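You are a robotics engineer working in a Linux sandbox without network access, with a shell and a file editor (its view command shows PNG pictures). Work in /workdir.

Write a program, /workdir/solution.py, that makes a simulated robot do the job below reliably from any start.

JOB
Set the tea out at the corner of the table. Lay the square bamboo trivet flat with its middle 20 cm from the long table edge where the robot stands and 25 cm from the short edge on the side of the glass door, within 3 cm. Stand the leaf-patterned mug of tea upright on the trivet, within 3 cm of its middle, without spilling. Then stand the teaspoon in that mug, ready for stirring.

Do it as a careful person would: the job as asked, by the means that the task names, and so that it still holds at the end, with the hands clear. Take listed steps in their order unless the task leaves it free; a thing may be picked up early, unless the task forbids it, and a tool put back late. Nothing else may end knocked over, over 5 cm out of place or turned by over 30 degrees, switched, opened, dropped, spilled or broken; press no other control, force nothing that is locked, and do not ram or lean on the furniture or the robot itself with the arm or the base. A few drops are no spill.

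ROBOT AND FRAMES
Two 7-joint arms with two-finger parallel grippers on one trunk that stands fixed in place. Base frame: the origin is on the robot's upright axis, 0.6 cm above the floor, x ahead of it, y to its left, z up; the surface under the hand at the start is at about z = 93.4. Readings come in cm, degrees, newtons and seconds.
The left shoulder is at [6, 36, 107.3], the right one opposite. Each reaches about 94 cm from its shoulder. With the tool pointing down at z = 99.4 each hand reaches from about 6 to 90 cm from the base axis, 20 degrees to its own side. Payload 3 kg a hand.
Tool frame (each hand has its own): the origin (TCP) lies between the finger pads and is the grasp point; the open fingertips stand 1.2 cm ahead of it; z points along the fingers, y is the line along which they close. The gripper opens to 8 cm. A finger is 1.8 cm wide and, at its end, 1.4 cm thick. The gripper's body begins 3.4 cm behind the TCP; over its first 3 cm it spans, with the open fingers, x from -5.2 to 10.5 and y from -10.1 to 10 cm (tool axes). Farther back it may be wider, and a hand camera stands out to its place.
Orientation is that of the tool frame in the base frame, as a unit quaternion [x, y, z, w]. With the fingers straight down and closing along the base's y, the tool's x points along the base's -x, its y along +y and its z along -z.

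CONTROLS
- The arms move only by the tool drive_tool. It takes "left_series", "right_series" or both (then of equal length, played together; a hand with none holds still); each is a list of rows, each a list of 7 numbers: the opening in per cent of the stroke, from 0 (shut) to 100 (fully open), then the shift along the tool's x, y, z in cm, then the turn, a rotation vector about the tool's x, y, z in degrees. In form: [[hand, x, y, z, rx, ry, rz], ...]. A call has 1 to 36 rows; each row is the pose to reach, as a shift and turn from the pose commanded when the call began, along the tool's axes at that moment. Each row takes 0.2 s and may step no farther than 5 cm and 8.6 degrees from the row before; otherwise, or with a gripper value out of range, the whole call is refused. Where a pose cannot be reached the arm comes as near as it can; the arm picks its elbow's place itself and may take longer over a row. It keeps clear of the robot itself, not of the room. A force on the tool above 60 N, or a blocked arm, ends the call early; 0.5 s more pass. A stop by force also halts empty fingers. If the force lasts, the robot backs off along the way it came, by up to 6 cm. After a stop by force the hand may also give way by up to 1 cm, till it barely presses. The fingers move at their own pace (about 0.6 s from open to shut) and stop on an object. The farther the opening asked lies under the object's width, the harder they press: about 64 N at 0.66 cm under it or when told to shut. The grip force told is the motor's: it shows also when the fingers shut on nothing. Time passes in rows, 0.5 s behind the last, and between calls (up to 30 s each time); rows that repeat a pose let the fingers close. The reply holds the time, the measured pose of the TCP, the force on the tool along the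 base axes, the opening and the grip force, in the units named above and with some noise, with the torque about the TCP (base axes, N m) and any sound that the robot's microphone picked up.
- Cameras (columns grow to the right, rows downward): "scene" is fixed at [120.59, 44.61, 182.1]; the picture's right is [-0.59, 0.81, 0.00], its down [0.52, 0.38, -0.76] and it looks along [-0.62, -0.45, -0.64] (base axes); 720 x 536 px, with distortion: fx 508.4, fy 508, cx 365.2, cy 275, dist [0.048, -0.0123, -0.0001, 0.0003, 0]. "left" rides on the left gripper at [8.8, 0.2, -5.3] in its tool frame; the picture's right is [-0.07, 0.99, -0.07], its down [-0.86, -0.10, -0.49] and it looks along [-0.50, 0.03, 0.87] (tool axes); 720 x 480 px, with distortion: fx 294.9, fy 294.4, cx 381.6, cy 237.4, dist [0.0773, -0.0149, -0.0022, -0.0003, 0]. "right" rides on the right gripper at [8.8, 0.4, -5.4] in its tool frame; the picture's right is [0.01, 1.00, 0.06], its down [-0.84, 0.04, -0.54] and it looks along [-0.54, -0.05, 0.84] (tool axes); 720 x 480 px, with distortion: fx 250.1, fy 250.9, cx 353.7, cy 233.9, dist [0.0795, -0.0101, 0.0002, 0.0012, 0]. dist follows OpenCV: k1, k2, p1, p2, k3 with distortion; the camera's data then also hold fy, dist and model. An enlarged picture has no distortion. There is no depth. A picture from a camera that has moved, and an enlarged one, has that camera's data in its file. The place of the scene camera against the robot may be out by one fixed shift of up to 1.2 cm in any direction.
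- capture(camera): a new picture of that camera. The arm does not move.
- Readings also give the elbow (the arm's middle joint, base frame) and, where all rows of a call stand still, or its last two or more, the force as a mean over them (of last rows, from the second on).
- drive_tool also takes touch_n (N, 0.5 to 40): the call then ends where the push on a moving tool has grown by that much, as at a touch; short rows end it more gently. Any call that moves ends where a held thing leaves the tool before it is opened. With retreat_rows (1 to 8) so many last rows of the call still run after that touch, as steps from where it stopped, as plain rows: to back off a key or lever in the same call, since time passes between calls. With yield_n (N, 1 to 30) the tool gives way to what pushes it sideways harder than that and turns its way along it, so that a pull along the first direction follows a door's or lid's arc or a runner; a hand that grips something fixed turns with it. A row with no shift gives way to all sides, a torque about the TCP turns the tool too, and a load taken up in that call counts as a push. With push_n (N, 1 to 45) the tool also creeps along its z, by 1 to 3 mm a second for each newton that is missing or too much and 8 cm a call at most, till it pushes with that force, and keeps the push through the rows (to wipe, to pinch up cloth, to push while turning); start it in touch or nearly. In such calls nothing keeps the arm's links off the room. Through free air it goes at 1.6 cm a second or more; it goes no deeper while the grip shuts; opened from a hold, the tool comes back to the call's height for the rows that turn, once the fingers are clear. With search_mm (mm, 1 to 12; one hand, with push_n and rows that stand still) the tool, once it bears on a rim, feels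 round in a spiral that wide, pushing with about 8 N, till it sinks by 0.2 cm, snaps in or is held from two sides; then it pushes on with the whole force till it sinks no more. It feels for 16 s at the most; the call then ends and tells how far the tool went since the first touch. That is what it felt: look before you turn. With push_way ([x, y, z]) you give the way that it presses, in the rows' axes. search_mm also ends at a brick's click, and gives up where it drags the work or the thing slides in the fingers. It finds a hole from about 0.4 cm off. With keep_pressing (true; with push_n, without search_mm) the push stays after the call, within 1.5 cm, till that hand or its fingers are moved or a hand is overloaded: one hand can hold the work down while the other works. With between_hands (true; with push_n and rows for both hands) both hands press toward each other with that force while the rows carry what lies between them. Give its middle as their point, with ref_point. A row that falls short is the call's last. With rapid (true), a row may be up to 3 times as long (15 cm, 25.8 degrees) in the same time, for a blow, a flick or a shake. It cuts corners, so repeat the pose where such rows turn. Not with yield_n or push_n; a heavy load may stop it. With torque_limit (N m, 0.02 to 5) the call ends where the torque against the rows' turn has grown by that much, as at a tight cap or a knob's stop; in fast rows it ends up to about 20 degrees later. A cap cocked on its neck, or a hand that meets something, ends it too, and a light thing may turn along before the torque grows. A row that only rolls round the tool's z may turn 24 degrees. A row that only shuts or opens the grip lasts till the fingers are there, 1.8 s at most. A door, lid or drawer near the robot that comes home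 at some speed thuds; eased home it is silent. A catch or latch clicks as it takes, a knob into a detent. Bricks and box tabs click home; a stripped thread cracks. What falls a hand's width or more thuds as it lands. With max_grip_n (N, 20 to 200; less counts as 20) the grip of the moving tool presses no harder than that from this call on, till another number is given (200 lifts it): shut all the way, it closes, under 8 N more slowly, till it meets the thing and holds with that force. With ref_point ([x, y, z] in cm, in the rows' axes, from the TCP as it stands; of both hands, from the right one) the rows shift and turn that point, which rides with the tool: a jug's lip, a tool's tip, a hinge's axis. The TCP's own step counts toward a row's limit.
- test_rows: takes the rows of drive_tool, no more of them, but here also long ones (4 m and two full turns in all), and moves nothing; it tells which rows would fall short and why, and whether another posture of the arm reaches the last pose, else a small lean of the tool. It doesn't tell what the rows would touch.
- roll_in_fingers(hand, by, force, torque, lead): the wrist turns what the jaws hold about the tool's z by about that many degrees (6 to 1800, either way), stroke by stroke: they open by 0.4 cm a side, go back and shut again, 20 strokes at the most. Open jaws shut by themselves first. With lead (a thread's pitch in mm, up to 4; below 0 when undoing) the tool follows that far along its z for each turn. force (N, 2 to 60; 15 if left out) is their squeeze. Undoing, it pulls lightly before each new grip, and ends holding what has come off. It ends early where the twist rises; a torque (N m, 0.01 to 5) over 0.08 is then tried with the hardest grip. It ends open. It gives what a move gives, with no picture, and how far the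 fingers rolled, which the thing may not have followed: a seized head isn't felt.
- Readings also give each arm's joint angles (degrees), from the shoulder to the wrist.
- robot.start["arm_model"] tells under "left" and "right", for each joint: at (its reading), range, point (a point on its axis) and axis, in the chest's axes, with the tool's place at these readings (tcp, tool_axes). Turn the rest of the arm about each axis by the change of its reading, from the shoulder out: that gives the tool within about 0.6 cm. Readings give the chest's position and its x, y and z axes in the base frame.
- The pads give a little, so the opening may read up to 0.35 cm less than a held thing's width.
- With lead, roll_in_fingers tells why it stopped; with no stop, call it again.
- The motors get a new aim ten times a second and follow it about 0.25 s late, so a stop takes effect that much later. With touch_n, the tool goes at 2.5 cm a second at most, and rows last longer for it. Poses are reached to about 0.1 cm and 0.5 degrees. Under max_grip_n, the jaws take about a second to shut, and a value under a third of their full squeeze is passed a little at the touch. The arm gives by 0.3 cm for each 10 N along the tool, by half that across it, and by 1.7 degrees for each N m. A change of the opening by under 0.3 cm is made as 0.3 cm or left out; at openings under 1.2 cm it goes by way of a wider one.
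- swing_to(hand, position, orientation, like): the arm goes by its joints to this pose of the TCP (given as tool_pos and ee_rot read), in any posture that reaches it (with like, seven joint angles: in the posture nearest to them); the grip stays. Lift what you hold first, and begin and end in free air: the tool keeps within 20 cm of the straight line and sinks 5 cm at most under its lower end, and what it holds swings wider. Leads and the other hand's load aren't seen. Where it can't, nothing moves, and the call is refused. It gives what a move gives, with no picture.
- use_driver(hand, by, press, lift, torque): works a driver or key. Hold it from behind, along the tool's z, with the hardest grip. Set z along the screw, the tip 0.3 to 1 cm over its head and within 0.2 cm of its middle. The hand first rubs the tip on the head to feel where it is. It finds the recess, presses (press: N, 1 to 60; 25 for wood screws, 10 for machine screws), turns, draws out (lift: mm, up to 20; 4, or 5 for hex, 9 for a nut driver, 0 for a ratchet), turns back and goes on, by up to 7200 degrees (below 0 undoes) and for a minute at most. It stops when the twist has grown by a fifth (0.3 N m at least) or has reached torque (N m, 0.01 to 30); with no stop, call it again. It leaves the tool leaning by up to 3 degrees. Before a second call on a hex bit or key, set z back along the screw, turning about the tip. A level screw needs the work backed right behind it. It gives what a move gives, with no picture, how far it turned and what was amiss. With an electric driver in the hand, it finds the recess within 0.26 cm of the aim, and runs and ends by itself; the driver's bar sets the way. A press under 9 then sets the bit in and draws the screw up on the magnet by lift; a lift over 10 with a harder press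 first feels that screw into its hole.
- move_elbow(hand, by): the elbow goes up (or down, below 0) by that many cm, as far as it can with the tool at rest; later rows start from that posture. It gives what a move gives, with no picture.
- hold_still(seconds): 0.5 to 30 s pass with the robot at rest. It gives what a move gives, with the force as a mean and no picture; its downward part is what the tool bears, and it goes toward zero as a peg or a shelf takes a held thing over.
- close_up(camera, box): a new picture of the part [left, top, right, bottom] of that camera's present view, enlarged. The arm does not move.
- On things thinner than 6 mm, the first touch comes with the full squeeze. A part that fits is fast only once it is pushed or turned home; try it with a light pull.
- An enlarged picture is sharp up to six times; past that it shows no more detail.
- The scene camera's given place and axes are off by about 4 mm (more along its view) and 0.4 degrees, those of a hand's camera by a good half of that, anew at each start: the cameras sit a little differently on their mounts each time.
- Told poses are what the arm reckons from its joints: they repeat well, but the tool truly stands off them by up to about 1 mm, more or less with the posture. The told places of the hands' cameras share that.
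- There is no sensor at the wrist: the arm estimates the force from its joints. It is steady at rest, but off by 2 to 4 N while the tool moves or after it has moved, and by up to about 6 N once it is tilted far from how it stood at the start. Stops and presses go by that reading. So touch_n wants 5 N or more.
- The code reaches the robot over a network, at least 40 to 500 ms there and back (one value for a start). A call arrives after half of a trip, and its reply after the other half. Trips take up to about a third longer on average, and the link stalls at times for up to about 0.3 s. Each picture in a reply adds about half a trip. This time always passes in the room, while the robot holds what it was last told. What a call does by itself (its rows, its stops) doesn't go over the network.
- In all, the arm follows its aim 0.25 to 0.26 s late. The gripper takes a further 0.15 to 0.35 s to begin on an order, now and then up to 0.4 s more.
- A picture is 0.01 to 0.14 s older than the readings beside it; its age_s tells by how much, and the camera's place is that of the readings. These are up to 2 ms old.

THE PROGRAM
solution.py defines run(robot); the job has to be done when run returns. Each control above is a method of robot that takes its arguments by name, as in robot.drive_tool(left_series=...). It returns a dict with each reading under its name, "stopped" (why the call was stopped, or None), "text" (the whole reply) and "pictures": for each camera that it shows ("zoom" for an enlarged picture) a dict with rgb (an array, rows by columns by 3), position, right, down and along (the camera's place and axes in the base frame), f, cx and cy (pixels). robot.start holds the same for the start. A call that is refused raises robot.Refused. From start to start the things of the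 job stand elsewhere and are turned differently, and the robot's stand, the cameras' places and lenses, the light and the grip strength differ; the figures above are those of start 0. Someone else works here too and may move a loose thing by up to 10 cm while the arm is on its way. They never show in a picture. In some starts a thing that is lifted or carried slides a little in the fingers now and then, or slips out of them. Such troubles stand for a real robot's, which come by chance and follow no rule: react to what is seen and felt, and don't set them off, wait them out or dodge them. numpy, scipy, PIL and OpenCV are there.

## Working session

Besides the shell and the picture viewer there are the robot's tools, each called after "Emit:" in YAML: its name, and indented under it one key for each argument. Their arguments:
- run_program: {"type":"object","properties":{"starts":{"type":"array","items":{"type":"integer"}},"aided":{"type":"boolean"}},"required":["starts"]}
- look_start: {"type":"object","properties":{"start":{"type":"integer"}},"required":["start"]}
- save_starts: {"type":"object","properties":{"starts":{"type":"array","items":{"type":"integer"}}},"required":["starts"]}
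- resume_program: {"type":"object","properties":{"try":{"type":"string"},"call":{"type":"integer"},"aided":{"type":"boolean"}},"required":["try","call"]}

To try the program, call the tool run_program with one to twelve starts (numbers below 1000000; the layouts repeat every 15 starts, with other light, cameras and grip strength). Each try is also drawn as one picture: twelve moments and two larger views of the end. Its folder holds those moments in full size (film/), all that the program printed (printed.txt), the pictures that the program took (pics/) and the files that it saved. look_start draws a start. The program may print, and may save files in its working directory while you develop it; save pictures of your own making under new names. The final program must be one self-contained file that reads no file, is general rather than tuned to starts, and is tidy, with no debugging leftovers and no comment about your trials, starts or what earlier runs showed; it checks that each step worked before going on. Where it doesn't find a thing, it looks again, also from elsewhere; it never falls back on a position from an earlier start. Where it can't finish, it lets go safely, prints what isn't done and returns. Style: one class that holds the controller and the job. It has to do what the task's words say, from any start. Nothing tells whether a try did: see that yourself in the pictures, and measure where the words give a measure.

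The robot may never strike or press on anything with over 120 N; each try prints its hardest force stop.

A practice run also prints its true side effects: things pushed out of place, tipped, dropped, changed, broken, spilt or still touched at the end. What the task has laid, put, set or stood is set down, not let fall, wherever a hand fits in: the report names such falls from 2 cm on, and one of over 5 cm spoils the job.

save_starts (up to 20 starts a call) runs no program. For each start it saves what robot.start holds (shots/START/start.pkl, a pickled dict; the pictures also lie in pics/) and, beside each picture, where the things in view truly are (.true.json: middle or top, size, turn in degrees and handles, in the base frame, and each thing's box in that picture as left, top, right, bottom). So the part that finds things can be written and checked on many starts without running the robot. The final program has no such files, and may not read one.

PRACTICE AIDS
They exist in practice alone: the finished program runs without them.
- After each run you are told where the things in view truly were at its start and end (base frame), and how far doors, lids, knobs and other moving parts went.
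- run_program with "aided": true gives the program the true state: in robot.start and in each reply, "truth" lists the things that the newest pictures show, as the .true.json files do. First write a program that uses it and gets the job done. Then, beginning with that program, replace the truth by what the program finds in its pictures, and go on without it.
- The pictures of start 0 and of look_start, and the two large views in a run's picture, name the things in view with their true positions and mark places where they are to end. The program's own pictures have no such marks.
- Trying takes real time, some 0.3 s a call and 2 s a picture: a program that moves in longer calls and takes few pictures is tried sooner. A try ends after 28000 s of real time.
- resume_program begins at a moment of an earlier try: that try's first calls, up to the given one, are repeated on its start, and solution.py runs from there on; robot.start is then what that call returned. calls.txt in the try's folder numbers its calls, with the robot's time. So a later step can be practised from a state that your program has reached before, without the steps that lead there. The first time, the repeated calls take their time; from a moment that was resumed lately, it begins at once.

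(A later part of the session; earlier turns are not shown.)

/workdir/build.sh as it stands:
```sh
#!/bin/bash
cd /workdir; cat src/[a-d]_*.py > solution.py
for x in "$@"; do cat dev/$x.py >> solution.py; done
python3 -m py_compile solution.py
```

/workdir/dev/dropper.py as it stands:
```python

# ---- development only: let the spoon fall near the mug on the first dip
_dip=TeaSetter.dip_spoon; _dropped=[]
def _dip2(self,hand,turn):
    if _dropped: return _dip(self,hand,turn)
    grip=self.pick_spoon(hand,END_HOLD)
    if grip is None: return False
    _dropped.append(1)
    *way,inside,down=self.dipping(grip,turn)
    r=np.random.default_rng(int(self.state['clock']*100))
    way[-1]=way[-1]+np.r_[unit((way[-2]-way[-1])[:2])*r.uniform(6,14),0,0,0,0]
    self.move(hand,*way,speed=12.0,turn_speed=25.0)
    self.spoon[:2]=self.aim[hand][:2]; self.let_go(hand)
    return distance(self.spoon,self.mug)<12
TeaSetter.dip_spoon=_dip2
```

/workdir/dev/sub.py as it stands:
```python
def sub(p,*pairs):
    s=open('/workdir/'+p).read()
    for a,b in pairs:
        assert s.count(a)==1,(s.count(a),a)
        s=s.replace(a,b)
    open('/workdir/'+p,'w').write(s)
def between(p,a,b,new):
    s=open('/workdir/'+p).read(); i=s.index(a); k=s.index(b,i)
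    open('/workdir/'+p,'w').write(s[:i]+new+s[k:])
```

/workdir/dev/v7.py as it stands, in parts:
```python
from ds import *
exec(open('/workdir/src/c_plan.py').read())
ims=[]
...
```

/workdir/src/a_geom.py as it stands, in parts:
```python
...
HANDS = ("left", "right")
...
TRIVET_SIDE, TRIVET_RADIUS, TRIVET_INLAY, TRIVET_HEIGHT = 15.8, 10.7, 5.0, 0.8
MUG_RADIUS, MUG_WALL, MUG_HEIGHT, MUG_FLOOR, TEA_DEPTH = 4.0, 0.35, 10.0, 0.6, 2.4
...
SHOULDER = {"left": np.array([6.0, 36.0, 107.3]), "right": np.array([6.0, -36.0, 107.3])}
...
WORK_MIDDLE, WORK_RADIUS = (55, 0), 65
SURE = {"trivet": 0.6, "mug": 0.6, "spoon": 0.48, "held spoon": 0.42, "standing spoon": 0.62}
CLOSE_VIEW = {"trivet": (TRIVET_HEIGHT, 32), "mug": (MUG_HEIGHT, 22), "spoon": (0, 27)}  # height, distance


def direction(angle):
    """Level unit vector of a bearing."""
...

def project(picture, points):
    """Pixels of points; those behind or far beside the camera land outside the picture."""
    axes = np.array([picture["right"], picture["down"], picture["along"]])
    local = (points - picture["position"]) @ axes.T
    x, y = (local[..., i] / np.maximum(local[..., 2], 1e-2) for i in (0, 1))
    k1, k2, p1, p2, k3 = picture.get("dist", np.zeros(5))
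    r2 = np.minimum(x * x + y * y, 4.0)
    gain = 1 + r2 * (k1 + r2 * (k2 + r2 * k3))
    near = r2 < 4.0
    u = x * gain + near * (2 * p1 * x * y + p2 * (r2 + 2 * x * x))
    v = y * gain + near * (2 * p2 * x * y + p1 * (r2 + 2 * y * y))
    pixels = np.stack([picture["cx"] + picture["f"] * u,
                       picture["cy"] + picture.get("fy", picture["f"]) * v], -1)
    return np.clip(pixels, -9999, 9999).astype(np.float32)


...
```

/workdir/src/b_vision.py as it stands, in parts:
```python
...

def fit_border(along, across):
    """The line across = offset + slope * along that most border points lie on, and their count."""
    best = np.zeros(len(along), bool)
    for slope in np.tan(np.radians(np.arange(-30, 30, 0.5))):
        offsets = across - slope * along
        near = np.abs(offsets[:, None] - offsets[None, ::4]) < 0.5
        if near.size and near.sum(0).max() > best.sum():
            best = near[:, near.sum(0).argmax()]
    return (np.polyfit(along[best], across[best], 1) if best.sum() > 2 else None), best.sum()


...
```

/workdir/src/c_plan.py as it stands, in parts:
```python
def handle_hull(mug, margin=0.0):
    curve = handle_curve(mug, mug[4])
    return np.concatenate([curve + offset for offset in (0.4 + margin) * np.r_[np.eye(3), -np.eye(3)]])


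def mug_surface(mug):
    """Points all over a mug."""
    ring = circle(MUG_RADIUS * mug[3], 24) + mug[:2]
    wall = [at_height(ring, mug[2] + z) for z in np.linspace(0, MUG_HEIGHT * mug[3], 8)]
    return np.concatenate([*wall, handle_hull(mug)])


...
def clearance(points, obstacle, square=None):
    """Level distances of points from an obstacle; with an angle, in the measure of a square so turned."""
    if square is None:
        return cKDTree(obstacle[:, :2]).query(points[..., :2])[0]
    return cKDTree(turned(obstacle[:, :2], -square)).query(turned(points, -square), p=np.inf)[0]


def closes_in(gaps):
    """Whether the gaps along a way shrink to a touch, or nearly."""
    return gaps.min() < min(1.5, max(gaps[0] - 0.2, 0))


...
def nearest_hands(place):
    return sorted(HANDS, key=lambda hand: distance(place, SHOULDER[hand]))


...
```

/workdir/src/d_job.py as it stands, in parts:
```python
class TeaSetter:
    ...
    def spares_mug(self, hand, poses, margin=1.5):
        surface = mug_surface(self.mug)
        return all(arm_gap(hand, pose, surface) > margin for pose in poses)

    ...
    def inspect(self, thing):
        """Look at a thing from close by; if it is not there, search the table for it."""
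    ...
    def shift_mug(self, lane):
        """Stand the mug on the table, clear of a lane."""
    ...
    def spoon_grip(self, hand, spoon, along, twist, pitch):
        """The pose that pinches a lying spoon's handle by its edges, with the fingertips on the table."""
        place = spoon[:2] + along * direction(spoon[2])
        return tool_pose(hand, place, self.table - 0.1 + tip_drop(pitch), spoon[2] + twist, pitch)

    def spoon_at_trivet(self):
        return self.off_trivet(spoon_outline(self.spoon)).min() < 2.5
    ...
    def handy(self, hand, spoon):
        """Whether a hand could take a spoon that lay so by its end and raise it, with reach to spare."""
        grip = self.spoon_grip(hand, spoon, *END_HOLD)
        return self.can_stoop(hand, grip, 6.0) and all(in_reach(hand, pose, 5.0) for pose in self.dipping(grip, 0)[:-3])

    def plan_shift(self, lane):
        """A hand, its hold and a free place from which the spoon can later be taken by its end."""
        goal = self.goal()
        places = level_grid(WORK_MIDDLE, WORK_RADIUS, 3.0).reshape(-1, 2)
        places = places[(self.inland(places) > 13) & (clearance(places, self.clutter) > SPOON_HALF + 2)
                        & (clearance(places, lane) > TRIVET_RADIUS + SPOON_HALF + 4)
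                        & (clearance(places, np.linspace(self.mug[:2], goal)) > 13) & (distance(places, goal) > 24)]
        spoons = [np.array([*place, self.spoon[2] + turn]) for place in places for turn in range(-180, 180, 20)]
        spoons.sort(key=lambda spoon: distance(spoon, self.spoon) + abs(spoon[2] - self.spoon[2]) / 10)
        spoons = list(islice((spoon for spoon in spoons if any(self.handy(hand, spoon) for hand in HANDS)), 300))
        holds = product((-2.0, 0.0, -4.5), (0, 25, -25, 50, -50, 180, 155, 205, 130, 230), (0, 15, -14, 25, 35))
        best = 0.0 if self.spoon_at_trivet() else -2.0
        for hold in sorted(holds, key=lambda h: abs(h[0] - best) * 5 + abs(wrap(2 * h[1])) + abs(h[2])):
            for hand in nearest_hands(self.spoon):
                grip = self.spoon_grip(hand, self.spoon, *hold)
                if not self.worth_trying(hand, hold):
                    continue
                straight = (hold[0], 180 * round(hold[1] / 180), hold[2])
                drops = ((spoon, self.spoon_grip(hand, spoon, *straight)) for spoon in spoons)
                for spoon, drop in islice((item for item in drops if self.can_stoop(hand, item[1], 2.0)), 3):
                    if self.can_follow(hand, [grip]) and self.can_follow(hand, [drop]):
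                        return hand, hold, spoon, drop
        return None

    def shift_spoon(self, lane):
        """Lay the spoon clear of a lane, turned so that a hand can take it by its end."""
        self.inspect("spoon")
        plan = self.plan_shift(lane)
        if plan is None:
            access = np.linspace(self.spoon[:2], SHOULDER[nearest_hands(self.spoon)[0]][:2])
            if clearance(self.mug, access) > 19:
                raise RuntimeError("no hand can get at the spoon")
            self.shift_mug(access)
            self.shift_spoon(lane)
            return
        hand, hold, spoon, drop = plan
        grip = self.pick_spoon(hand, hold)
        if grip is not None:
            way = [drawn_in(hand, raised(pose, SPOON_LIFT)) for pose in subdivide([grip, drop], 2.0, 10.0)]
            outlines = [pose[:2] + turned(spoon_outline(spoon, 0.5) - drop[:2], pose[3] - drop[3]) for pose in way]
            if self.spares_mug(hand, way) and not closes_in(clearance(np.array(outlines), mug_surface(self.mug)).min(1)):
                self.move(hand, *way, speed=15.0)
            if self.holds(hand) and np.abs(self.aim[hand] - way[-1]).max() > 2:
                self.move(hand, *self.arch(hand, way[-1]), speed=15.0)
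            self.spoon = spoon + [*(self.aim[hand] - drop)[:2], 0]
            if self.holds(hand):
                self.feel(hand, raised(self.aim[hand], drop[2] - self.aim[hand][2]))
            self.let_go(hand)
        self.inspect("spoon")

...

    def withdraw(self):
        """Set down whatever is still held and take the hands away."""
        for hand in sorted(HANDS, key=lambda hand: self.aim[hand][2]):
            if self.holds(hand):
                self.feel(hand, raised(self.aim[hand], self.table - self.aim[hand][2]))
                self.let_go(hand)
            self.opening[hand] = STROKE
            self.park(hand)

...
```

Emit:
run_program:
  starts: [58,61,62,63,64,65,66,67,68,69]
  aided: true

```text
start 58: the program ran to its end; ended at 238 s after 130 calls; force stops 0; side effects: none; picture: runs/023_start58/film.png
truly, at the start (base frame, cm): bamboo trivet middle [39.8, 24.3, 94.1], turned 152.0 degrees; table's near right corner top [41.8, -23.0, 93.7], turned -93.0 degrees; leaf-patterned mug middle [64.7, -26.4, 98.7], turned -93.0 degrees; bamboo trivet top [39.8, 24.3, 94.4], turned 154.0 degrees; teaspoon middle [78.2, -15.8, 94.4], turned -150.0 degrees; paper napkin middle [78.6, 16.3, 93.7], its own corners [[68.3, 24.5, 93.8], [66.1, 12.2, 93.7], [88.9, 8.1, 93.7], [91.1, 20.4, 93.7]], 100% lying open
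truly, at the end (base frame, cm): bamboo trivet middle [47.2, -28.0, 94.1], turned 151.0 degrees; table's near right corner top [41.8, -23.0, 93.7], turned -93.0 degrees; leaf-patterned mug middle [47.6, -26.9, 99.5], turned -97.0 degrees; teaspoon middle [49.1, -28.9, 101.4], turned 169.0 degrees

start 61: the program ran to its end; ended at 265 s after 129 calls; force stops 0; side effects: none; picture: runs/023_start61/film.png
truly, at the start (base frame, cm): bamboo trivet middle [54.9, 15.9, 94.9], turned 36.0 degrees; table's near right corner top [36.4, -2.1, 94.5], turned -93.0 degrees; leaf-patterned mug middle [76.3, -18.0, 99.5], turned -80.0 degrees; bamboo trivet top [54.9, 15.9, 95.2], turned 38.0 degrees; teaspoon middle [76.2, 4.3, 95.2], turned -147.0 degrees; paper napkin middle [72.7, 37.6, 94.5], its own corners [[62.3, 45.7, 94.6], [60.3, 33.4, 94.5], [83.1, 29.5, 94.5], [85.2, 41.9, 94.5]], 100% lying open
truly, at the end (base frame, cm): bamboo trivet middle [42.5, -7.7, 94.9], turned 36.0 degrees; table's near right corner top [36.4, -2.1, 94.5], turned -93.0 degrees; leaf-patterned mug middle [42.3, -6.3, 100.3], turned -81.0 degrees; bamboo trivet top [42.5, -7.7, 95.2], turned 38.0 degrees; teaspoon middle [43.1, -8.0, 101.7], turned 174.0 degrees; leaf mug top [42.5, -7.9, 95.9], turned -81.0 degrees

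start 62: the program ran to its end; ended at 248 s after 134 calls; force stops 0; side effects: none; picture: runs/023_start62/film.png
truly, at the start (base frame, cm): bamboo trivet middle [41.0, 43.5, 93.6], turned -3.0 degrees; table's near right corner top [36.2, 2.2, 93.2], turned -83.0 degrees; leaf-patterned mug middle [87.1, -16.1, 98.2], turned -81.0 degrees; bamboo trivet top [41.0, 43.5, 94.0], turned -1.0 degrees; teaspoon middle [60.2, 1.8, 93.9], turned -125.0 degrees; leaf mug top [87.4, -17.8, 93.8], turned -81.0 degrees; paper napkin middle [65.5, 47.3, 93.3], its own corners [[53.9, 53.6, 93.4], [53.9, 41.1, 93.3], [77.1, 41.1, 93.3], [77.1, 53.6, 93.3]], 100% lying open
truly, at the end (base frame, cm): bamboo trivet middle [42.4, -1.9, 93.6], turned -4.0 degrees; table's near right corner top [36.2, 2.2, 93.2], turned -83.0 degrees; leaf-patterned mug middle [42.0, -0.2, 99.0], turned -81.0 degrees; bamboo trivet top [42.4, -1.9, 94.0], turned -2.0 degrees; teaspoon middle [43.1, -1.5, 100.2], turned -149.0 degrees; leaf mug top [42.2, -1.9, 94.6], turned -81.0 degrees

start 63: the program ran to its end; ended at 256 s after 144 calls; force stops 0; side effects: none; picture: runs/023_start63/film.png
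truly, at the start (base frame, cm): bamboo trivet middle [37.3, 24.9, 94.1], turned -81.0 degrees; table's near right corner top [41.5, -11.2, 93.7], turned -95.0 degrees; leaf-patterned mug middle [68.6, -22.4, 98.7], turned -96.0 degrees; bamboo trivet top [37.3, 24.9, 94.4], turned -79.0 degrees; teaspoon middle [80.6, -4.4, 94.4], turned 150.0 degrees; leaf mug top [68.4, -24.1, 94.3], turned -96.0 degrees; paper napkin middle [79.4, 27.0, 93.7], its own corners [[69.3, 35.5, 93.9], [66.7, 23.3, 93.7], [89.4, 18.5, 93.7], [92.0, 30.8, 93.7]], 100% lying open
truly, at the end (base frame, cm): bamboo trivet middle [46.9, -16.8, 94.1], turned -79.0 degrees; table's near right corner top [41.5, -11.2, 93.7], turned -95.0 degrees; leaf-patterned mug middle [46.9, -15.3, 99.5], turned -95.0 degrees; teaspoon middle [47.2, -17.4, 100.9], turned 146.0 degrees; leaf mug top [46.8, -16.9, 95.1], turned -95.0 degrees

start 64: the program ran to its end; ended at 289 s after 155 calls; force stops 0; side effects: none; picture: runs/023_start64/film.png
truly, at the start (base frame, cm): bamboo trivet middle [46.0, 8.6, 94.8], turned -84.0 degrees; table's near right corner top [36.7, -3.5, 94.4], turned -90.0 degrees; leaf-patterned mug middle [78.7, -8.7, 99.4], turned -77.0 degrees; bamboo trivet top [46.0, 8.6, 95.2], turned -82.0 degrees; teaspoon middle [58.9, -7.7, 95.1], turned -24.0 degrees; leaf mug top [79.1, -10.3, 95.0], turned -77.0 degrees; paper napkin middle [70.9, 38.0, 94.5], its own corners [[60.1, 45.6, 94.6], [58.7, 33.2, 94.5], [81.7, 30.5, 94.5], [83.2, 42.9, 94.5]], 100% lying open
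truly, at the end (base frame, cm): bamboo trivet middle [42.7, -8.5, 94.8], turned -84.0 degrees; table's near right corner top [36.7, -3.5, 94.4], turned -90.0 degrees; leaf-patterned mug middle [42.2, -6.9, 100.2], turned -78.0 degrees; bamboo trivet top [42.7, -8.5, 95.2], turned -82.0 degrees; teaspoon middle [43.2, -8.3, 101.6], turned -159.0 degrees; leaf mug top [42.6, -8.5, 95.8], turned -78.0 degrees

start 65: the program ran to its end; ended at 397 s after 236 calls; force stops 0; side effects: none; picture: runs/023_start65/film.png
truly, at the start (base frame, cm): bamboo trivet middle [32.8, 25.4, 94.0], turned 125.0 degrees; table's near right corner top [33.9, -22.4, 93.6], turned -88.0 degrees; leaf-patterned mug middle [53.3, 0.7, 98.6], turned -86.0 degrees; bamboo trivet top [32.8, 25.4, 94.4], turned 127.0 degrees; teaspoon middle [34.9, -3.9, 94.3], turned -173.0 degrees; leaf mug top [53.4, -1.0, 94.2], turned -86.0 degrees; paper napkin middle [66.6, 20.3, 93.7], its own corners [[55.5, 27.5, 93.8], [54.5, 15.0, 93.7], [77.7, 13.2, 93.7], [78.6, 25.7, 93.7]], 100% lying open
truly, at the end (base frame, cm): bamboo trivet middle [40.1, -26.6, 94.0], turned 127.0 degrees; table's near right corner top [33.9, -22.4, 93.6], turned -88.0 degrees; leaf-patterned mug middle [40.4, -24.9, 99.4], turned -89.0 degrees; teaspoon middle [42.3, -27.9, 101.4], turned 138.0 degrees

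start 66: the program ran to its end; ended at 229 s after 117 calls; force stops 0; side effects: none; picture: runs/023_start66/film.png
truly, at the start (base frame, cm): bamboo trivet middle [48.6, 45.7, 94.8], turned -91.0 degrees; table's near right corner top [35.1, 5.5, 94.4], turned -96.0 degrees; leaf-patterned mug middle [52.1, -19.9, 99.5], turned -89.0 degrees; bamboo trivet top [48.6, 45.7, 95.2], turned -89.0 degrees; teaspoon middle [64.3, 0.2, 95.2], turned 96.0 degrees; paper napkin middle [73.8, 43.0, 94.5], its own corners [[63.9, 51.7, 94.6], [61.1, 39.5, 94.5], [83.7, 34.3, 94.5], [86.5, 46.4, 94.5]], 100% lying open
truly, at the end (base frame, cm): bamboo trivet middle [40.7, -0.3, 94.8], turned -92.0 degrees; table's near right corner top [35.1, 5.5, 94.4], turned -96.0 degrees; leaf-patterned mug middle [40.6, 1.3, 100.3], turned -89.0 degrees; bamboo trivet top [40.7, -0.3, 95.2], turned -90.0 degrees; teaspoon middle [40.7, 0.3, 101.7], turned -83.0 degrees; leaf mug top [40.6, -0.3, 95.8], turned -89.0 degrees

start 67: the program ran to its end; ended at 254 s after 130 calls; force stops 0; side effects: none; picture: runs/023_start67/film.png
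truly, at the start (base frame, cm): bamboo trivet middle [32.1, 42.7, 93.6], turned 177.0 degrees; table's near right corner top [33.5, -22.9, 93.2], turned -89.0 degrees; leaf-patterned mug middle [57.4, -38.4, 98.2], turned -90.0 degrees; bamboo trivet top [32.1, 42.7, 94.0], turned 179.0 degrees; teaspoon middle [28.7, -15.1, 93.9], turned -92.0 degrees; paper napkin middle [67.4, 19.0, 93.3], its own corners [[56.5, 26.4, 93.4], [55.2, 14.0, 93.3], [78.2, 11.5, 93.3], [79.6, 23.9, 93.3]], 100% lying open
truly, at the end (base frame, cm): bamboo trivet middle [38.9, -28.3, 93.6], turned 177.0 degrees; table's near right corner top [33.5, -22.9, 93.2], turned -89.0 degrees; leaf-patterned mug middle [39.1, -26.9, 99.0], turned -92.0 degrees; teaspoon middle [38.8, -28.1, 100.4], turned -63.0 degrees

start 68: the program ran to its end; ended at 245 s after 122 calls; force stops 0; side effects: none; picture: runs/023_start68/film.png
truly, at the start (base frame, cm): bamboo trivet middle [25.7, 25.4, 94.6], turned 6.0 degrees; table's near right corner top [36.9, -21.5, 94.2], turned -85.0 degrees; leaf-patterned mug middle [73.7, 0.8, 99.2], turned -103.0 degrees; bamboo trivet top [25.7, 25.4, 94.9], turned 8.0 degrees; teaspoon middle [26.9, 6.8, 94.9], turned -57.0 degrees; leaf mug top [73.3, -0.8, 94.8], turned -103.0 degrees; paper napkin middle [67.8, 22.6, 94.3], its own corners [[56.5, 29.3, 94.4], [56.0, 16.8, 94.3], [79.2, 15.9, 94.2], [79.6, 28.4, 94.2]], 100% lying open
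truly, at the end (base frame, cm): bamboo trivet middle [43.3, -26.0, 94.6], turned 6.0 degrees; table's near right corner top [36.9, -21.5, 94.2], turned -85.0 degrees; leaf-patterned mug middle [43.4, -24.5, 100.0], turned -98.0 degrees; teaspoon middle [43.7, -26.2, 101.4], turned -177.0 degrees
truly, parts that move: near cable flap turns from 0 (shut) to 100 (open) degrees: -0 at the start, -0 to -0 on the way, -0 at the end

start 69: the program ran to its end; ended at 243 s after 128 calls; force stops 0; side effects: none; picture: runs/023_start69/film.png
truly, at the start (base frame, cm): bamboo trivet middle [39.8, 32.7, 94.5], turned 42.0 degrees; table's near right corner top [36.8, -23.7, 94.1], turned -94.0 degrees; leaf-patterned mug middle [87.7, -34.9, 99.1], turned -103.0 degrees; bamboo trivet top [39.8, 32.7, 94.8], turned 44.0 degrees; teaspoon middle [38.2, 3.5, 94.8], turned -78.0 degrees; leaf mug top [87.4, -36.6, 94.7], turned -103.0 degrees; paper napkin middle [74.1, 15.1, 94.1], its own corners [[63.9, 23.4, 94.2], [61.5, 11.2, 94.1], [84.3, 6.7, 94.1], [86.7, 19.0, 94.1]], 100% lying open
truly, at the end (base frame, cm): bamboo trivet middle [42.7, -28.9, 94.5], turned 42.0 degrees; table's near right corner top [36.8, -23.7, 94.1], turned -94.0 degrees; leaf-patterned mug middle [43.3, -27.3, 99.9], turned -107.0 degrees; teaspoon middle [42.7, -27.2, 101.8], turned -71.0 degrees
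```

```bash
cd /workdir && python3 dev/ev.py 023; grep -h "find_standing_spoon" runs/02[123]_*/log.txt | awk '{print $NF}' | sort -n | tr '\n' ' '; echo; grep -h "find_held_spoon" runs/02[123]_*/log.txt | awk '{print $NF}' | sort -n | tr '\n' ' '; cat dev/e2.py
```

```text
58 AT_HAND@57.8 slide_trivet slide_trivet carry_mug shift_spoon dip:True
61 slide_trivet carry_mug shift_spoon dip:True
62 slide_trivet shift_spoon carry_mug dip:True
63 AT_HAND@51.5 slide_trivet slide_trivet carry_mug shift_spoon shift_spoon dip:True
64 slide_trivet MISS@88.8 shift_spoon carry_mug shift_spoon shift_spoon dip:True
65 [59.8 : the held thing left the tool; ] shift_spoon shift_spoon AT_HAND@128.1 slide_trivet slide_trivet carry_mug [259.6 : the held thing left the tool; ] dip:False shift_spoon [306.0 ): the held thing left the tool;] dip:False [326.1 ): the held thing left the tool;] dip:False [345.9 ): the held thing left the tool;] dip:False dip:True
66 slide_trivet carry_mug shift_spoon dip:True
67 shift_spoon slide_trivet carry_mug dip:True
68 shift_spoon slide_trivet carry_mug dip:True
69 shift_spoon slide_trivet carry_mug dip:True
0.31 0.33 0.34 0.35 0.35 0.36 0.38 0.39 0.40 0.40 0.40 0.40 0.41 0.41 0.41 0.43 0.45 0.46 0.46 0.49 0.67 0.72 0.72 0.73 0.74 0.76 0.79 0.80 0.81 0.81 0.81 0.82 0.82 0.83 0.83 0.83 0.83 0.85 0.85 0.85 0.85 0.85 0.86 0.86 0.86 0.86 0.87 0.88 
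0.48 0.57 0.64 0.67 0.67 0.68 0.68 0.68 0.68 0.68 0.69 0.70 0.71 0.72 0.72 0.73 0.74 0.74 0.74 0.74 0.75 0.76 0.76 0.79 0.79 0.79 0.79 0.81 0.81 0.81 0.82 0.82 0.82 0.82 0.83 from ds import *
pos=[];neg=[]
for pat in sys.argv[1:]:
  for q in runs(pat+'_*'):
    m=q['belief']['mug']
    if q['who'][-1]!='close_views' or m.size<5 or 'mug' not in q['T']: continue
    if distance(q['T']['mug'],m)>0.7 or distance(q['p']['position'],m)>14: continue
    p=pic(q)
    sc,v=find_mug(p,m[2],m,4,lambda g:np.ones(g.shape[:2],bool))
    if sc<.6: continue
    m=np.r_[v[:2],m[2],v[2],m[4]]
    s=find_standing_spoon(p,m)
    (pos if 'teaspoon' in q['T'] and distance(q['T']['teaspoon'],m)<4 else neg).append((round(float(s),2),q['name']))
print(len(pos),sorted(pos)[:12]);print(len(neg),sorted(neg)[-12:])
```

```bash
cd /workdir && sed 's/r.uniform(6,14)/r.uniform(0,1.5)/' dev/dropper.py > dev/dropper0.py && ./build.sh logwrap dropper0
```

```text
(no output)
```

Emit:
run_program:
  starts: [59,70,71]
  aided: true

```text
start 59: the program ran to its end; ended at 154 s after 77 calls; force stops 0; side effects: teaspoon was dropped, not set down; picture: runs/024_start59/film.png
truly, at the start (base frame, cm): bamboo trivet middle [52.8, 39.5, 94.3], turned 115.0 degrees; table's near right corner top [36.4, -20.7, 93.9], turned -96.0 degrees; leaf-patterned mug middle [71.3, -37.7, 98.9], turned -81.0 degrees; bamboo trivet top [52.8, 39.5, 94.7], turned 117.0 degrees; teaspoon middle [60.6, -8.9, 94.6], turned -4.0 degrees; leaf mug top [71.5, -39.4, 94.5], turned -81.0 degrees; paper napkin middle [75.1, 16.7, 94.0], its own corners [[65.2, 25.4, 94.1], [62.4, 13.3, 94.0], [85.0, 8.0, 94.0], [87.8, 20.2, 94.0]], 100% lying open
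truly, at the end (base frame, cm): bamboo trivet middle [42.2, -26.0, 94.3], turned 115.0 degrees; table's near right corner top [36.4, -20.7, 93.9], turned -96.0 degrees; leaf-patterned mug middle [41.9, -24.6, 99.7], turned -82.0 degrees; bamboo trivet top [42.2, -26.0, 94.7], turned 117.0 degrees; teaspoon middle [41.5, -26.1, 101.2], turned -32.0 degrees; leaf mug top [42.1, -26.3, 95.3], turned -82.0 degrees

start 70: the program ran to its end; ended at 219 s after 101 calls; force stops 0; side effects: teaspoon was dropped, not set down; picture: runs/024_start70/film.png
truly, at the start (base frame, cm): bamboo trivet middle [36.1, 44.5, 93.8], turned -93.0 degrees; table's near right corner top [36.8, -21.8, 93.4], turned -94.0 degrees; leaf-patterned mug middle [78.5, -44.5, 98.4], turned -84.0 degrees; bamboo trivet top [36.1, 44.5, 94.1], turned -91.0 degrees; teaspoon middle [28.3, -16.9, 94.1], turned -80.0 degrees; leaf mug top [78.7, -46.2, 94.0], turned -84.0 degrees; paper napkin middle [74.0, 17.0, 93.4], its own corners [[63.8, 25.4, 93.6], [61.4, 13.1, 93.4], [84.2, 8.7, 93.4], [86.6, 20.9, 93.4]], 100% lying open
truly, at the end (base frame, cm): bamboo trivet middle [42.7, -27.2, 93.8], turned -93.0 degrees; table's near right corner top [36.8, -21.8, 93.4], turned -94.0 degrees; leaf-patterned mug middle [43.4, -25.4, 99.2], turned -92.0 degrees; teaspoon middle [42.7, -27.0, 100.6], turned -26.0 degrees; leaf mug top [43.3, -27.1, 94.8], turned -92.0 degrees

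start 71: the program ran to its end; ended at 304 s after 172 calls; force stops 0; side effects: none; picture: runs/024_start71/film.png
truly, at the start (base frame, cm): bamboo trivet middle [33.1, 13.5, 94.1], turned -85.0 degrees; table's near right corner top [40.1, -20.2, 93.7], turned -84.0 degrees; leaf-patterned mug middle [58.5, -17.4, 98.7], turned -102.0 degrees; bamboo trivet top [33.1, 13.5, 94.4], turned -83.0 degrees; teaspoon middle [66.6, -3.1, 94.4], turned -127.0 degrees; paper napkin middle [70.3, 24.3, 93.8], its own corners [[58.9, 30.8, 93.9], [58.6, 18.3, 93.8], [81.8, 17.8, 93.7], [82.1, 30.3, 93.7]], 100% lying open
truly, at the end (base frame, cm): bamboo trivet middle [47.3, -24.7, 94.1], turned -85.0 degrees; table's near right corner top [40.1, -20.2, 93.7], turned -84.0 degrees; leaf-patterned mug middle [48.2, -23.0, 99.5], turned -113.0 degrees; teaspoon middle [47.0, -25.3, 100.7], turned 55.0 degrees
```

```bash
cd /workdir/dev && python3 - <<'E'
from sub import *
sub('src/d_job.py',
('''        self.inspect("spoon")
        plan = self.plan_shift(lane)
        if plan is None:
            access = np.linspace(self.spoon[:2], SHOULDER[nearest_hands(self.spoon)[0]][:2])
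            if clearance(self.mug, access) > 19:
                raise RuntimeError("no hand can get at the spoon")
            self.shift_mug(access)
            self.shift_spoon(lane)
            return
        hand, hold, spoon, drop = plan
''','''        hand, hold, spoon, drop = self.get_at_spoon(lane)
'''),
('''    def shift_spoon(self, lane):''','''    def get_at_spoon(self, lane):
        """A plan for shifting the spoon; if the mug stands in the way of every hold, it is first stood aside."""
        for _ in range(5):
            self.inspect("spoon")
            plan = self.plan_shift(lane)
            if plan is not None:
                return plan
            access = np.linspace(self.spoon[:2], SHOULDER[nearest_hands(self.spoon)[0]][:2])
            if clearance(self.mug, access) > 19:
                break
            self.shift_mug(access)
        raise RuntimeError("no hand can get at the spoon")

    def shift_spoon(self, lane):'''),
('''            if self.spares_mug(hand, way) and not closes_in(clearance(np.array(outlines), mug_surface(self.mug)).min(1)):
''','''            gaps = clearance(np.array(outlines), mug_surface(self.mug)).min(1)
            if self.spares_mug(hand, way) and not closes_in(gaps):
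'''),
('''        spoons = list(islice((spoon for spoon in spoons if any(self.handy(hand, spoon) for hand in HANDS)), 300))
''','''        spoons = list(islice((spoon for spoon in spoons if any(self.handy(hand, spoon) for hand in HANDS)), 300))
'''),
('''        """The pose that pinches a lying spoon's handle by its edges, with the fingertips on the table."""
''','''        """The pose that pinches a lying spoon's handle by its edges, with the fingertips on the table.

        The place along the spoon, the twist against it and the pitch make up a hold.
        """
'''),
('''    def withdraw(self):''','''    def withdraw(self):'''))
sub('src/a_geom.py',
('''SURE = {"trivet": 0.6, "mug": 0.6, "spoon": 0.48, "held spoon": 0.42, "standing spoon": 0.62}
CLOSE_VIEW = {"trivet": (TRIVET_HEIGHT, 32), "mug": (MUG_HEIGHT, 22), "spoon": (0, 27)}  # height, distance


''','''
# The least score that counts as a sighting, and the height and distance of what a close view aims at.
SURE = {"trivet": 0.6, "mug": 0.6, "spoon": 0.48, "held spoon": 0.42, "standing spoon": 0.62}
CLOSE_VIEW = {"trivet": (TRIVET_HEIGHT, 32), "mug": (MUG_HEIGHT, 22), "spoon": (0, 27)}


# Geometry

'''),
('''def project(picture, points):''','''# Pictures

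def project(picture, points):'''))
sub('src/b_vision.py',('''def fit_border(''','''# Finding things

def fit_border('''))
sub('src/c_plan.py',('''def handle_hull(''','''# Planning

def handle_hull('''))
E
cd .. && ./build.sh && awk 'length>119 {print FILENAME": "FNR": "length}' solution.py; python3 -m pyflakes solution.py 2>&1 | head; python3 - <<'E'
import ast,re
s=open('/workdir/solution.py').read(); t=ast.parse(s)
names=[n.name for n in ast.walk(t) if isinstance(n,ast.FunctionDef)]+re.findall(r'\b[A-Z][A-Z_]{3,}\b',s)+['islice','product','takewhile','linalg','ndimage','optimize','sparse','dijkstra','cKDTree']
print([n for n in set(names) if len(re.findall(r'\b'+n+r'\b',s))<2]); print(len(s.split('\n'))); print(re.findall(r'\n{4,}',s), len(re.findall(r'[^\n]\n\n?(?:def|class) ',s)))
E
grep -n "#" solution.py; grep -n "print\|open(\|truth" solution.py
```

```text
solution.py: 362: 120
solution.py: 364: 120
solution.py: 391: 120
solution.py: 1151: 120
python3.13: No module named pyflakes
['BORDER_CONSTANT', 'BORDER_REPLICATE', 'INTER_NEAREST', 'INTER_AREA', '__init__', 'INTER_LINEAR']
1308
[] 4
20:# Shapes of the things. The spoon's outline is (place along it, half width), handle first.
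30:# The gripper in its tool frame, as boxes of (x, y, z) ranges: palm, sensor, camera, wrist.
38:# The arms: shoulders, sizes of the links, and the heading, against the way that the arm
39:# points, at which the last joint is in the middle of its range.
45:# Poses of the left hand, mirrored for the right: out of the way, and for looking over the table.
54:RIM_DEPTH = 1.9  # the fingertips stay above the tea
55:CARRY_HEIGHT = 0.5  # a mug that slips must not fall far enough to splash
60:# The least score that counts as a sighting, and the height and distance of what a close view aims at.
65:# Geometry
114:# Pictures
213:# Finding things
516:# Planning
672:        self.corner = None  # x, y, bearing of the short edge
673:        self.trivet = None  # x, y, angle
674:        self.mug = None  # x, y, height of the foot, scale, bearing of the handle
675:        self.spoon = None  # x, y, bearing of the bowl
677:        self.pinches = []  # hand, hold and the spoon's place at each attempt to pick it up
679:    # Moving
793:    # Looking
935:    # The trivet
998:    # The mug
1112:    # The spoon
1272:    # The whole job
1294:                print(f"Not done: {', '.join(list(steps)[number:])} ({trouble}).")
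```

Emit:
run_program:
  starts: [200,201,202,203,204,205,206,207,208,209,210,211]

```text
start 200: the program ran to its end; ended at 243 s after 137 calls; force stops 0; side effects: none; picture: runs/025_start200/film.png
truly, at the start (base frame, cm): bamboo trivet middle [32.8, 25.4, 94.0], turned 125.0 degrees; table's near right corner top [33.9, -22.4, 93.6], turned -88.0 degrees; leaf-patterned mug middle [53.3, 0.7, 98.6], turned -86.0 degrees; bamboo trivet top [32.8, 25.4, 94.4], turned 127.0 degrees; teaspoon middle [34.9, -4.0, 94.3], turned -173.0 degrees; paper napkin middle [66.6, 20.3, 93.7], its own corners [[55.5, 27.5, 93.8], [54.5, 15.0, 93.7], [77.7, 13.2, 93.7], [78.7, 25.6, 93.7]], 100% lying open
truly, at the end (base frame, cm): bamboo trivet middle [39.6, -27.2, 94.0], turned 125.0 degrees; table's near right corner top [33.9, -22.4, 93.6], turned -88.0 degrees; leaf-patterned mug middle [39.7, -25.7, 99.4], turned -92.0 degrees; teaspoon middle [39.9, -28.0, 100.8], turned 124.0 degrees

start 201: the program ran to its end; ended at 178 s after 91 calls; force stops 0; side effects: none; picture: runs/025_start201/film.png
truly, at the start (base frame, cm): bamboo trivet middle [48.6, 45.7, 94.8], turned -91.0 degrees; table's near right corner top [35.1, 5.5, 94.4], turned -96.0 degrees; leaf-patterned mug middle [52.1, -19.9, 99.5], turned -89.0 degrees; bamboo trivet top [48.6, 45.7, 95.2], turned -89.0 degrees; teaspoon middle [64.3, 0.2, 95.2], turned 96.0 degrees; paper napkin middle [73.8, 43.0, 94.5], its own corners [[63.9, 51.7, 94.6], [61.1, 39.5, 94.5], [83.7, 34.3, 94.5], [86.5, 46.4, 94.5]], 100% lying open
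truly, at the end (base frame, cm): bamboo trivet middle [41.1, 0.0, 94.8], turned -91.0 degrees; table's near right corner top [35.1, 5.5, 94.4], turned -96.0 degrees; leaf-patterned mug middle [41.0, 1.9, 100.3], turned -90.0 degrees; bamboo trivet top [41.1, 0.0, 95.2], turned -89.0 degrees; teaspoon middle [42.3, -0.4, 102.0], turned 163.0 degrees; leaf mug top [41.0, 0.3, 95.8], turned -90.0 degrees

start 202: the program ran to its end; ended at 197 s after 101 calls; force stops 0; side effects: none; picture: runs/025_start202/film.png
truly, at the start (base frame, cm): bamboo trivet middle [32.1, 42.7, 93.6], turned 177.0 degrees; table's near right corner top [33.5, -22.9, 93.2], turned -89.0 degrees; leaf-patterned mug middle [57.4, -38.4, 98.2], turned -90.0 degrees; bamboo trivet top [32.1, 42.7, 94.0], turned 179.0 degrees; teaspoon middle [28.7, -15.1, 93.9], turned -92.0 degrees; leaf mug top [57.4, -40.1, 93.8], turned -90.0 degrees; paper napkin middle [67.4, 19.0, 93.3], its own corners [[56.5, 26.4, 93.4], [55.2, 14.0, 93.3], [78.2, 11.5, 93.3], [79.6, 23.9, 93.3]], 100% lying open
truly, at the end (base frame, cm): bamboo trivet middle [38.9, -28.1, 93.6], turned 177.0 degrees; table's near right corner top [33.5, -22.9, 93.2], turned -89.0 degrees; leaf-patterned mug middle [38.9, -26.7, 99.0], turned -88.0 degrees; bamboo trivet top [38.9, -28.1, 94.0], turned 179.0 degrees; teaspoon middle [38.7, -27.9, 100.5], turned -69.0 degrees

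start 203: the program ran to its end; ended at 358 s after 216 calls; force stops 0; side effects: none; picture: runs/025_start203/film.png
truly, at the start (base frame, cm): bamboo trivet middle [25.7, 25.4, 94.6], turned 6.0 degrees; table's near right corner top [36.9, -21.5, 94.2], turned -85.0 degrees; leaf-patterned mug middle [73.7, 0.8, 99.2], turned -103.0 degrees; bamboo trivet top [25.7, 25.4, 94.9], turned 8.0 degrees; teaspoon middle [26.9, 6.8, 94.9], turned -57.0 degrees; leaf mug top [73.3, -0.8, 94.8], turned -103.0 degrees; paper napkin middle [67.8, 22.6, 94.3], its own corners [[56.5, 29.3, 94.4], [56.0, 16.8, 94.3], [79.2, 15.9, 94.2], [79.6, 28.4, 94.2]], 100% lying open
truly, at the end (base frame, cm): bamboo trivet middle [43.1, -25.7, 94.6], turned 5.0 degrees; table's near right corner top [36.9, -21.5, 94.2], turned -85.0 degrees; leaf-patterned mug middle [43.2, -23.8, 100.0], turned -100.0 degrees; teaspoon middle [44.6, -25.1, 102.0], turned -148.0 degrees
truly, parts that move: near cable flap turns from 0 (shut) to 100 (open) degrees: -0 at the start, -0 to -0 on the way, -0 at the end; far cable flap turns from 0 (shut) to 100 (open) degrees: -0 at the start, -0 to -0 on the way, -0 at the end

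start 204: the program ran to its end; ended at 197 s after 107 calls; force stops 0; side effects: none; picture: runs/025_start204/film.png
truly, at the start (base frame, cm): bamboo trivet middle [39.8, 32.7, 94.5], turned 42.0 degrees; leaf-patterned mug middle [87.7, -34.9, 99.1], turned -103.0 degrees; bamboo trivet top [39.8, 32.7, 94.8], turned 44.0 degrees; teaspoon middle [38.2, 3.5, 94.8], turned -78.0 degrees; paper napkin middle [74.1, 15.1, 94.1], its own corners [[63.9, 23.4, 94.2], [61.5, 11.2, 94.1], [84.3, 6.7, 94.1], [86.7, 19.0, 94.1]], 100% lying open
truly, at the end (base frame, cm): bamboo trivet middle [42.5, -28.5, 94.5], turned 42.0 degrees; table's near right corner top [36.8, -23.7, 94.1], turned -94.0 degrees; leaf-patterned mug middle [43.1, -26.9, 99.9], turned -106.0 degrees; teaspoon middle [42.6, -27.9, 101.3], turned -75.0 degrees

start 205: the program ran to its end; ended at 314 s after 142 calls; force stops 0; side effects: none; picture: runs/025_start205/film.png
truly, at the start (base frame, cm): bamboo trivet middle [36.1, 44.5, 93.8], turned -93.0 degrees; table's near right corner top [36.7, -21.8, 93.4], turned -94.0 degrees; leaf-patterned mug middle [78.5, -44.6, 98.4], turned -84.0 degrees; bamboo trivet top [36.1, 44.5, 94.1], turned -91.0 degrees; teaspoon middle [28.3, -16.9, 94.1], turned -80.0 degrees; leaf mug top [78.7, -46.2, 94.0], turned -84.0 degrees; paper napkin middle [74.0, 17.0, 93.4], its own corners [[63.8, 25.3, 93.6], [61.4, 13.1, 93.4], [84.2, 8.7, 93.4], [86.6, 20.9, 93.4]], 100% lying open
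truly, at the end (base frame, cm): bamboo trivet middle [42.3, -27.0, 93.8], turned -93.0 degrees; table's near right corner top [36.7, -21.8, 93.4], turned -94.0 degrees; leaf-patterned mug middle [42.0, -25.4, 99.2], turned -83.0 degrees; bamboo trivet top [42.3, -27.0, 94.1], turned -91.0 degrees; teaspoon middle [42.1, -27.7, 100.6], turned 70.0 degrees; leaf mug top [42.2, -27.1, 94.8], turned -83.0 degrees

start 206: the program ran to its end; ended at 337 s after 212 calls; force stops 0; side effects: none; picture: runs/025_start206/film.png
truly, at the start (base frame, cm): bamboo trivet middle [33.1, 13.5, 94.1], turned -85.0 degrees; table's near right corner top [40.1, -20.2, 93.7], turned -84.0 degrees; leaf-patterned mug middle [58.5, -17.4, 98.7], turned -102.0 degrees; bamboo trivet top [33.1, 13.5, 94.4], turned -83.0 degrees; teaspoon middle [63.9, -3.5, 94.4], turned -145.0 degrees; leaf mug top [58.2, -19.0, 94.3], turned -102.0 degrees; paper napkin middle [70.3, 24.3, 93.8], its own corners [[58.9, 30.8, 93.9], [58.6, 18.4, 93.8], [81.8, 17.8, 93.7], [82.1, 30.3, 93.7]], 100% lying open
truly, at the end (base frame, cm): bamboo trivet middle [46.2, -23.7, 94.1], turned -88.0 degrees; table's near right corner top [40.1, -20.2, 93.7], turned -84.0 degrees; leaf-patterned mug middle [46.7, -22.5, 99.5], turned -101.0 degrees; teaspoon middle [47.0, -24.2, 100.9], turned -171.0 degrees

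start 207: the program ran to its end; ended at 189 s after 102 calls; force stops 0; side effects: none; picture: runs/025_start207/film.png
truly, at the start (base frame, cm): bamboo trivet middle [53.2, 46.8, 93.9], turned 164.0 degrees; table's near right corner top [34.9, -15.5, 93.5], turned -85.0 degrees; leaf-patterned mug middle [80.6, 6.0, 98.5], turned -104.0 degrees; bamboo trivet top [53.2, 46.8, 94.2], turned 166.0 degrees; teaspoon middle [60.9, -4.1, 94.2], turned 119.0 degrees; leaf mug top [80.2, 4.4, 94.1], turned -104.0 degrees; paper napkin middle [66.1, 28.4, 93.5], its own corners [[54.7, 35.1, 93.6], [54.2, 22.7, 93.5], [77.4, 21.7, 93.5], [77.9, 34.2, 93.5]], 100% lying open
truly, at the end (base frame, cm): bamboo trivet middle [41.1, -20.7, 93.9], turned 164.0 degrees; table's near right corner top [34.9, -15.5, 93.5], turned -85.0 degrees; leaf-patterned mug middle [41.7, -19.8, 99.3], turned -105.0 degrees; bamboo trivet top [41.1, -20.7, 94.2], turned 166.0 degrees; teaspoon middle [42.5, -22.7, 101.2], turned 135.0 degrees; leaf mug top [41.3, -21.5, 94.9], turned -105.0 degrees
truly, parts that move: near cable flap turns from 0 (shut) to 100 (open) degrees: -0 at the start, -0 to -0 on the way, -0 at the end; far cable flap turns from 0 (shut) to 100 (open) degrees: -0 at the start, -0 to -0 on the way, -0 at the end

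start 208: the program ran to its end; ended at 530 s after 289 calls; force stops 0; side effects: none; picture: runs/025_start208/film.png
truly, at the start (base frame, cm): bamboo trivet middle [39.8, 24.3, 94.1], turned 152.0 degrees; table's near right corner top [41.8, -23.0, 93.7], turned -93.0 degrees; leaf-patterned mug middle [64.7, -26.4, 98.7], turned -93.0 degrees; bamboo trivet top [39.8, 24.3, 94.4], turned 154.0 degrees; teaspoon middle [78.2, -15.8, 94.4], turned -150.0 degrees; paper napkin middle [78.6, 16.3, 93.7], its own corners [[68.3, 24.5, 93.8], [66.1, 12.2, 93.7], [88.9, 8.1, 93.7], [91.1, 20.4, 93.7]], 100% lying open
truly, at the end (base frame, cm): bamboo trivet middle [47.7, -27.5, 94.1], turned 148.0 degrees; table's near right corner top [41.8, -23.0, 93.7], turned -93.0 degrees; leaf-patterned mug middle [48.4, -26.2, 99.5], turned -97.0 degrees; teaspoon middle [48.1, -28.5, 100.9], turned 108.0 degrees; leaf mug top [48.2, -27.9, 95.1], turned -97.0 degrees

start 209: the program ran to its end; ended at 205 s after 111 calls; force stops 0; side effects: none; picture: runs/025_start209/film.png
truly, at the start (base frame, cm): bamboo trivet middle [52.8, 39.5, 94.3], turned 115.0 degrees; table's near right corner top [36.4, -20.7, 93.9], turned -96.0 degrees; leaf-patterned mug middle [71.3, -37.7, 98.9], turned -81.0 degrees; bamboo trivet top [52.8, 39.5, 94.7], turned 117.0 degrees; teaspoon middle [60.6, -8.9, 94.6], turned -4.0 degrees; leaf mug top [71.5, -39.4, 94.5], turned -81.0 degrees; paper napkin middle [75.1, 16.7, 94.0], its own corners [[65.2, 25.4, 94.1], [62.4, 13.3, 94.0], [85.0, 8.0, 94.0], [87.8, 20.2, 94.0]], 100% lying open
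truly, at the end (base frame, cm): bamboo trivet middle [41.8, -26.2, 94.3], turned 115.0 degrees; table's near right corner top [36.4, -20.7, 93.9], turned -96.0 degrees; leaf-patterned mug middle [41.7, -24.8, 99.7], turned -81.0 degrees; teaspoon middle [41.7, -25.9, 101.1], turned -50.0 degrees

start 210: the program ran to its end; ended at 346 s after 197 calls; force stops 0; side effects: none; picture: runs/025_start210/film.png
truly, at the start (base frame, cm): bamboo trivet middle [37.4, 38.7, 93.8], turned -72.0 degrees; table's near right corner top [35.4, -18.7, 93.4], turned -89.0 degrees; leaf-patterned mug middle [92.3, -36.8, 98.4], turned -95.0 degrees; bamboo trivet top [37.4, 38.7, 94.1], turned -70.0 degrees; teaspoon middle [65.8, 3.9, 94.1], turned 149.0 degrees; leaf mug top [92.2, -38.4, 94.0], turned -95.0 degrees; paper napkin middle [69.0, 23.4, 93.5], its own corners [[58.0, 30.8, 93.6], [56.8, 18.3, 93.5], [79.9, 16.0, 93.4], [81.1, 28.4, 93.4]], 100% lying open
truly, at the end (base frame, cm): bamboo trivet middle [41.8, -23.3, 93.8], turned -71.0 degrees; table's near right corner top [35.4, -18.7, 93.4], turned -89.0 degrees; leaf-patterned mug middle [43.0, -22.1, 99.2], turned -109.0 degrees; teaspoon middle [43.0, -24.1, 100.6], turned 156.0 degrees; leaf mug top [42.5, -23.7, 94.8], turned -109.0 degrees

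start 211: the program ran to its end; ended at 395 s after 267 calls; force stops 0; side effects: none; picture: runs/025_start211/film.png
truly, at the start (base frame, cm): bamboo trivet middle [54.9, 15.9, 94.9], turned 36.0 degrees; table's near right corner top [36.4, -2.1, 94.5], turned -93.0 degrees; leaf-patterned mug middle [76.3, -18.0, 99.5], turned -80.0 degrees; bamboo trivet top [54.9, 15.9, 95.2], turned 38.0 degrees; teaspoon middle [76.2, 4.3, 95.2], turned -147.0 degrees; leaf mug top [76.6, -19.6, 95.1], turned -80.0 degrees; paper napkin middle [72.7, 37.6, 94.5], its own corners [[62.3, 45.7, 94.6], [60.3, 33.4, 94.5], [83.1, 29.5, 94.5], [85.2, 41.9, 94.5]], 100% lying open
truly, at the end (base frame, cm): bamboo trivet middle [43.1, -6.5, 94.9], turned 42.0 degrees; table's near right corner top [36.4, -2.1, 94.5], turned -93.0 degrees; leaf-patterned mug middle [42.8, -4.7, 100.3], turned -81.0 degrees; bamboo trivet top [43.1, -6.5, 95.2], turned 44.0 degrees; teaspoon middle [44.9, -5.4, 102.3], turned -164.0 degrees; leaf mug top [43.1, -6.3, 95.9], turned -81.0 degrees
```

```bash
cd /workdir && cp solution.py dev/final_025.py && cat > dev/meas.py <<'E'
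import numpy as np,sys
d=lambda a:np.array([np.cos(np.radians(a)),np.sin(np.radians(a))])
for l in sys.stdin:
    s,tx,ty,cx,cy,cz,ca,mx,my,mz,ma,sx,sy,sz=map(float,l.split())
    g=np.array([cx,cy])+6*d(ca+90)-5*d(ca+180); m=np.array([mx,my])+1.72*d(ma); t=np.array([tx,ty])
    print(int(s),'trivet-goal %.1f mug-trivet %.1f mug z %.1f spoon-mug %.1f spoon z %.1f'%(np.linalg.norm(t-g),np.linalg.norm(m-t),mz-cz,np.linalg.norm(m-[sx,sy]),sz-cz))
E
python3 dev/meas.py <<'E'
200 39.6 -27.2 33.9 -22.4 93.6 -88 39.7 -25.7 99.4 -92 39.9 -28.0 100.8
201 41.1 0.0 35.1 5.5 94.4 -96 41.0 1.9 100.3 -90 42.3 -0.4 102.0
202 38.9 -28.1 33.5 -22.9 93.2 -89 38.9 -26.7 99.0 -88 38.7 -27.9 100.5
203 43.1 -25.7 36.9 -21.5 94.2 -85 43.2 -23.8 100.0 -100 44.6 -25.1 102.0
204 42.5 -28.5 36.8 -23.7 94.1 -94 43.1 -26.9 99.9 -106 42.6 -27.9 101.3
205 42.3 -27.0 36.7 -21.8 93.4 -94 42.0 -25.4 99.2 -83 42.1 -27.7 100.6
206 46.2 -23.7 40.1 -20.2 93.7 -84 46.7 -22.5 99.5 -101 47.0 -24.2 100.9
207 41.1 -20.7 34.9 -15.5 93.5 -85 41.7 -19.8 99.3 -105 42.5 -22.7 101.2
208 47.7 -27.5 41.8 -23.0 93.7 -93 48.4 -26.2 99.5 -97 48.1 -28.5 100.9
209 41.8 -26.2 36.4 -20.7 93.9 -96 41.7 -24.8 99.7 -81 41.7 -25.9 101.1
210 41.8 -23.3 35.4 -18.7 93.4 -89 43.0 -22.1 99.2 -109 43.0 -24.1 100.6
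211 43.1 -6.5 36.4 -2.1 94.5 -93 42.8 -4.7 100.3 -81 44.9 -5.4 102.3
E
```

```text
200 trivet-goal 0.5 mug-trivet 0.2 mug z 5.8 spoon-mug 0.6 spoon z 7.2
201 trivet-goal 0.6 mug-trivet 0.2 mug z 5.9 spoon-mug 1.4 spoon z 7.6
202 trivet-goal 0.8 mug-trivet 0.3 mug z 5.8 spoon-mug 0.6 spoon z 7.3
203 trivet-goal 0.3 mug-trivet 0.3 mug z 5.8 spoon-mug 1.7 spoon z 7.8
204 trivet-goal 0.6 mug-trivet 0.1 mug z 5.8 spoon-mug 0.7 spoon z 7.2
205 trivet-goal 0.2 mug-trivet 0.1 mug z 5.8 spoon-mug 0.6 spoon z 7.2
206 trivet-goal 0.9 mug-trivet 0.5 mug z 5.8 spoon-mug 0.6 spoon z 7.2
207 trivet-goal 0.8 mug-trivet 0.8 mug z 5.8 spoon-mug 1.8 spoon z 7.7
208 trivet-goal 0.8 mug-trivet 0.6 mug z 5.8 spoon-mug 0.6 spoon z 7.2
209 trivet-goal 0.1 mug-trivet 0.3 mug z 5.8 spoon-mug 0.7 spoon z 7.2
210 trivet-goal 0.4 mug-trivet 0.8 mug z 5.8 spoon-mug 0.7 spoon z 7.2
211 trivet-goal 1.3 mug-trivet 0.1 mug z 5.8 spoon-mug 2.1 spoon z 7.8
```

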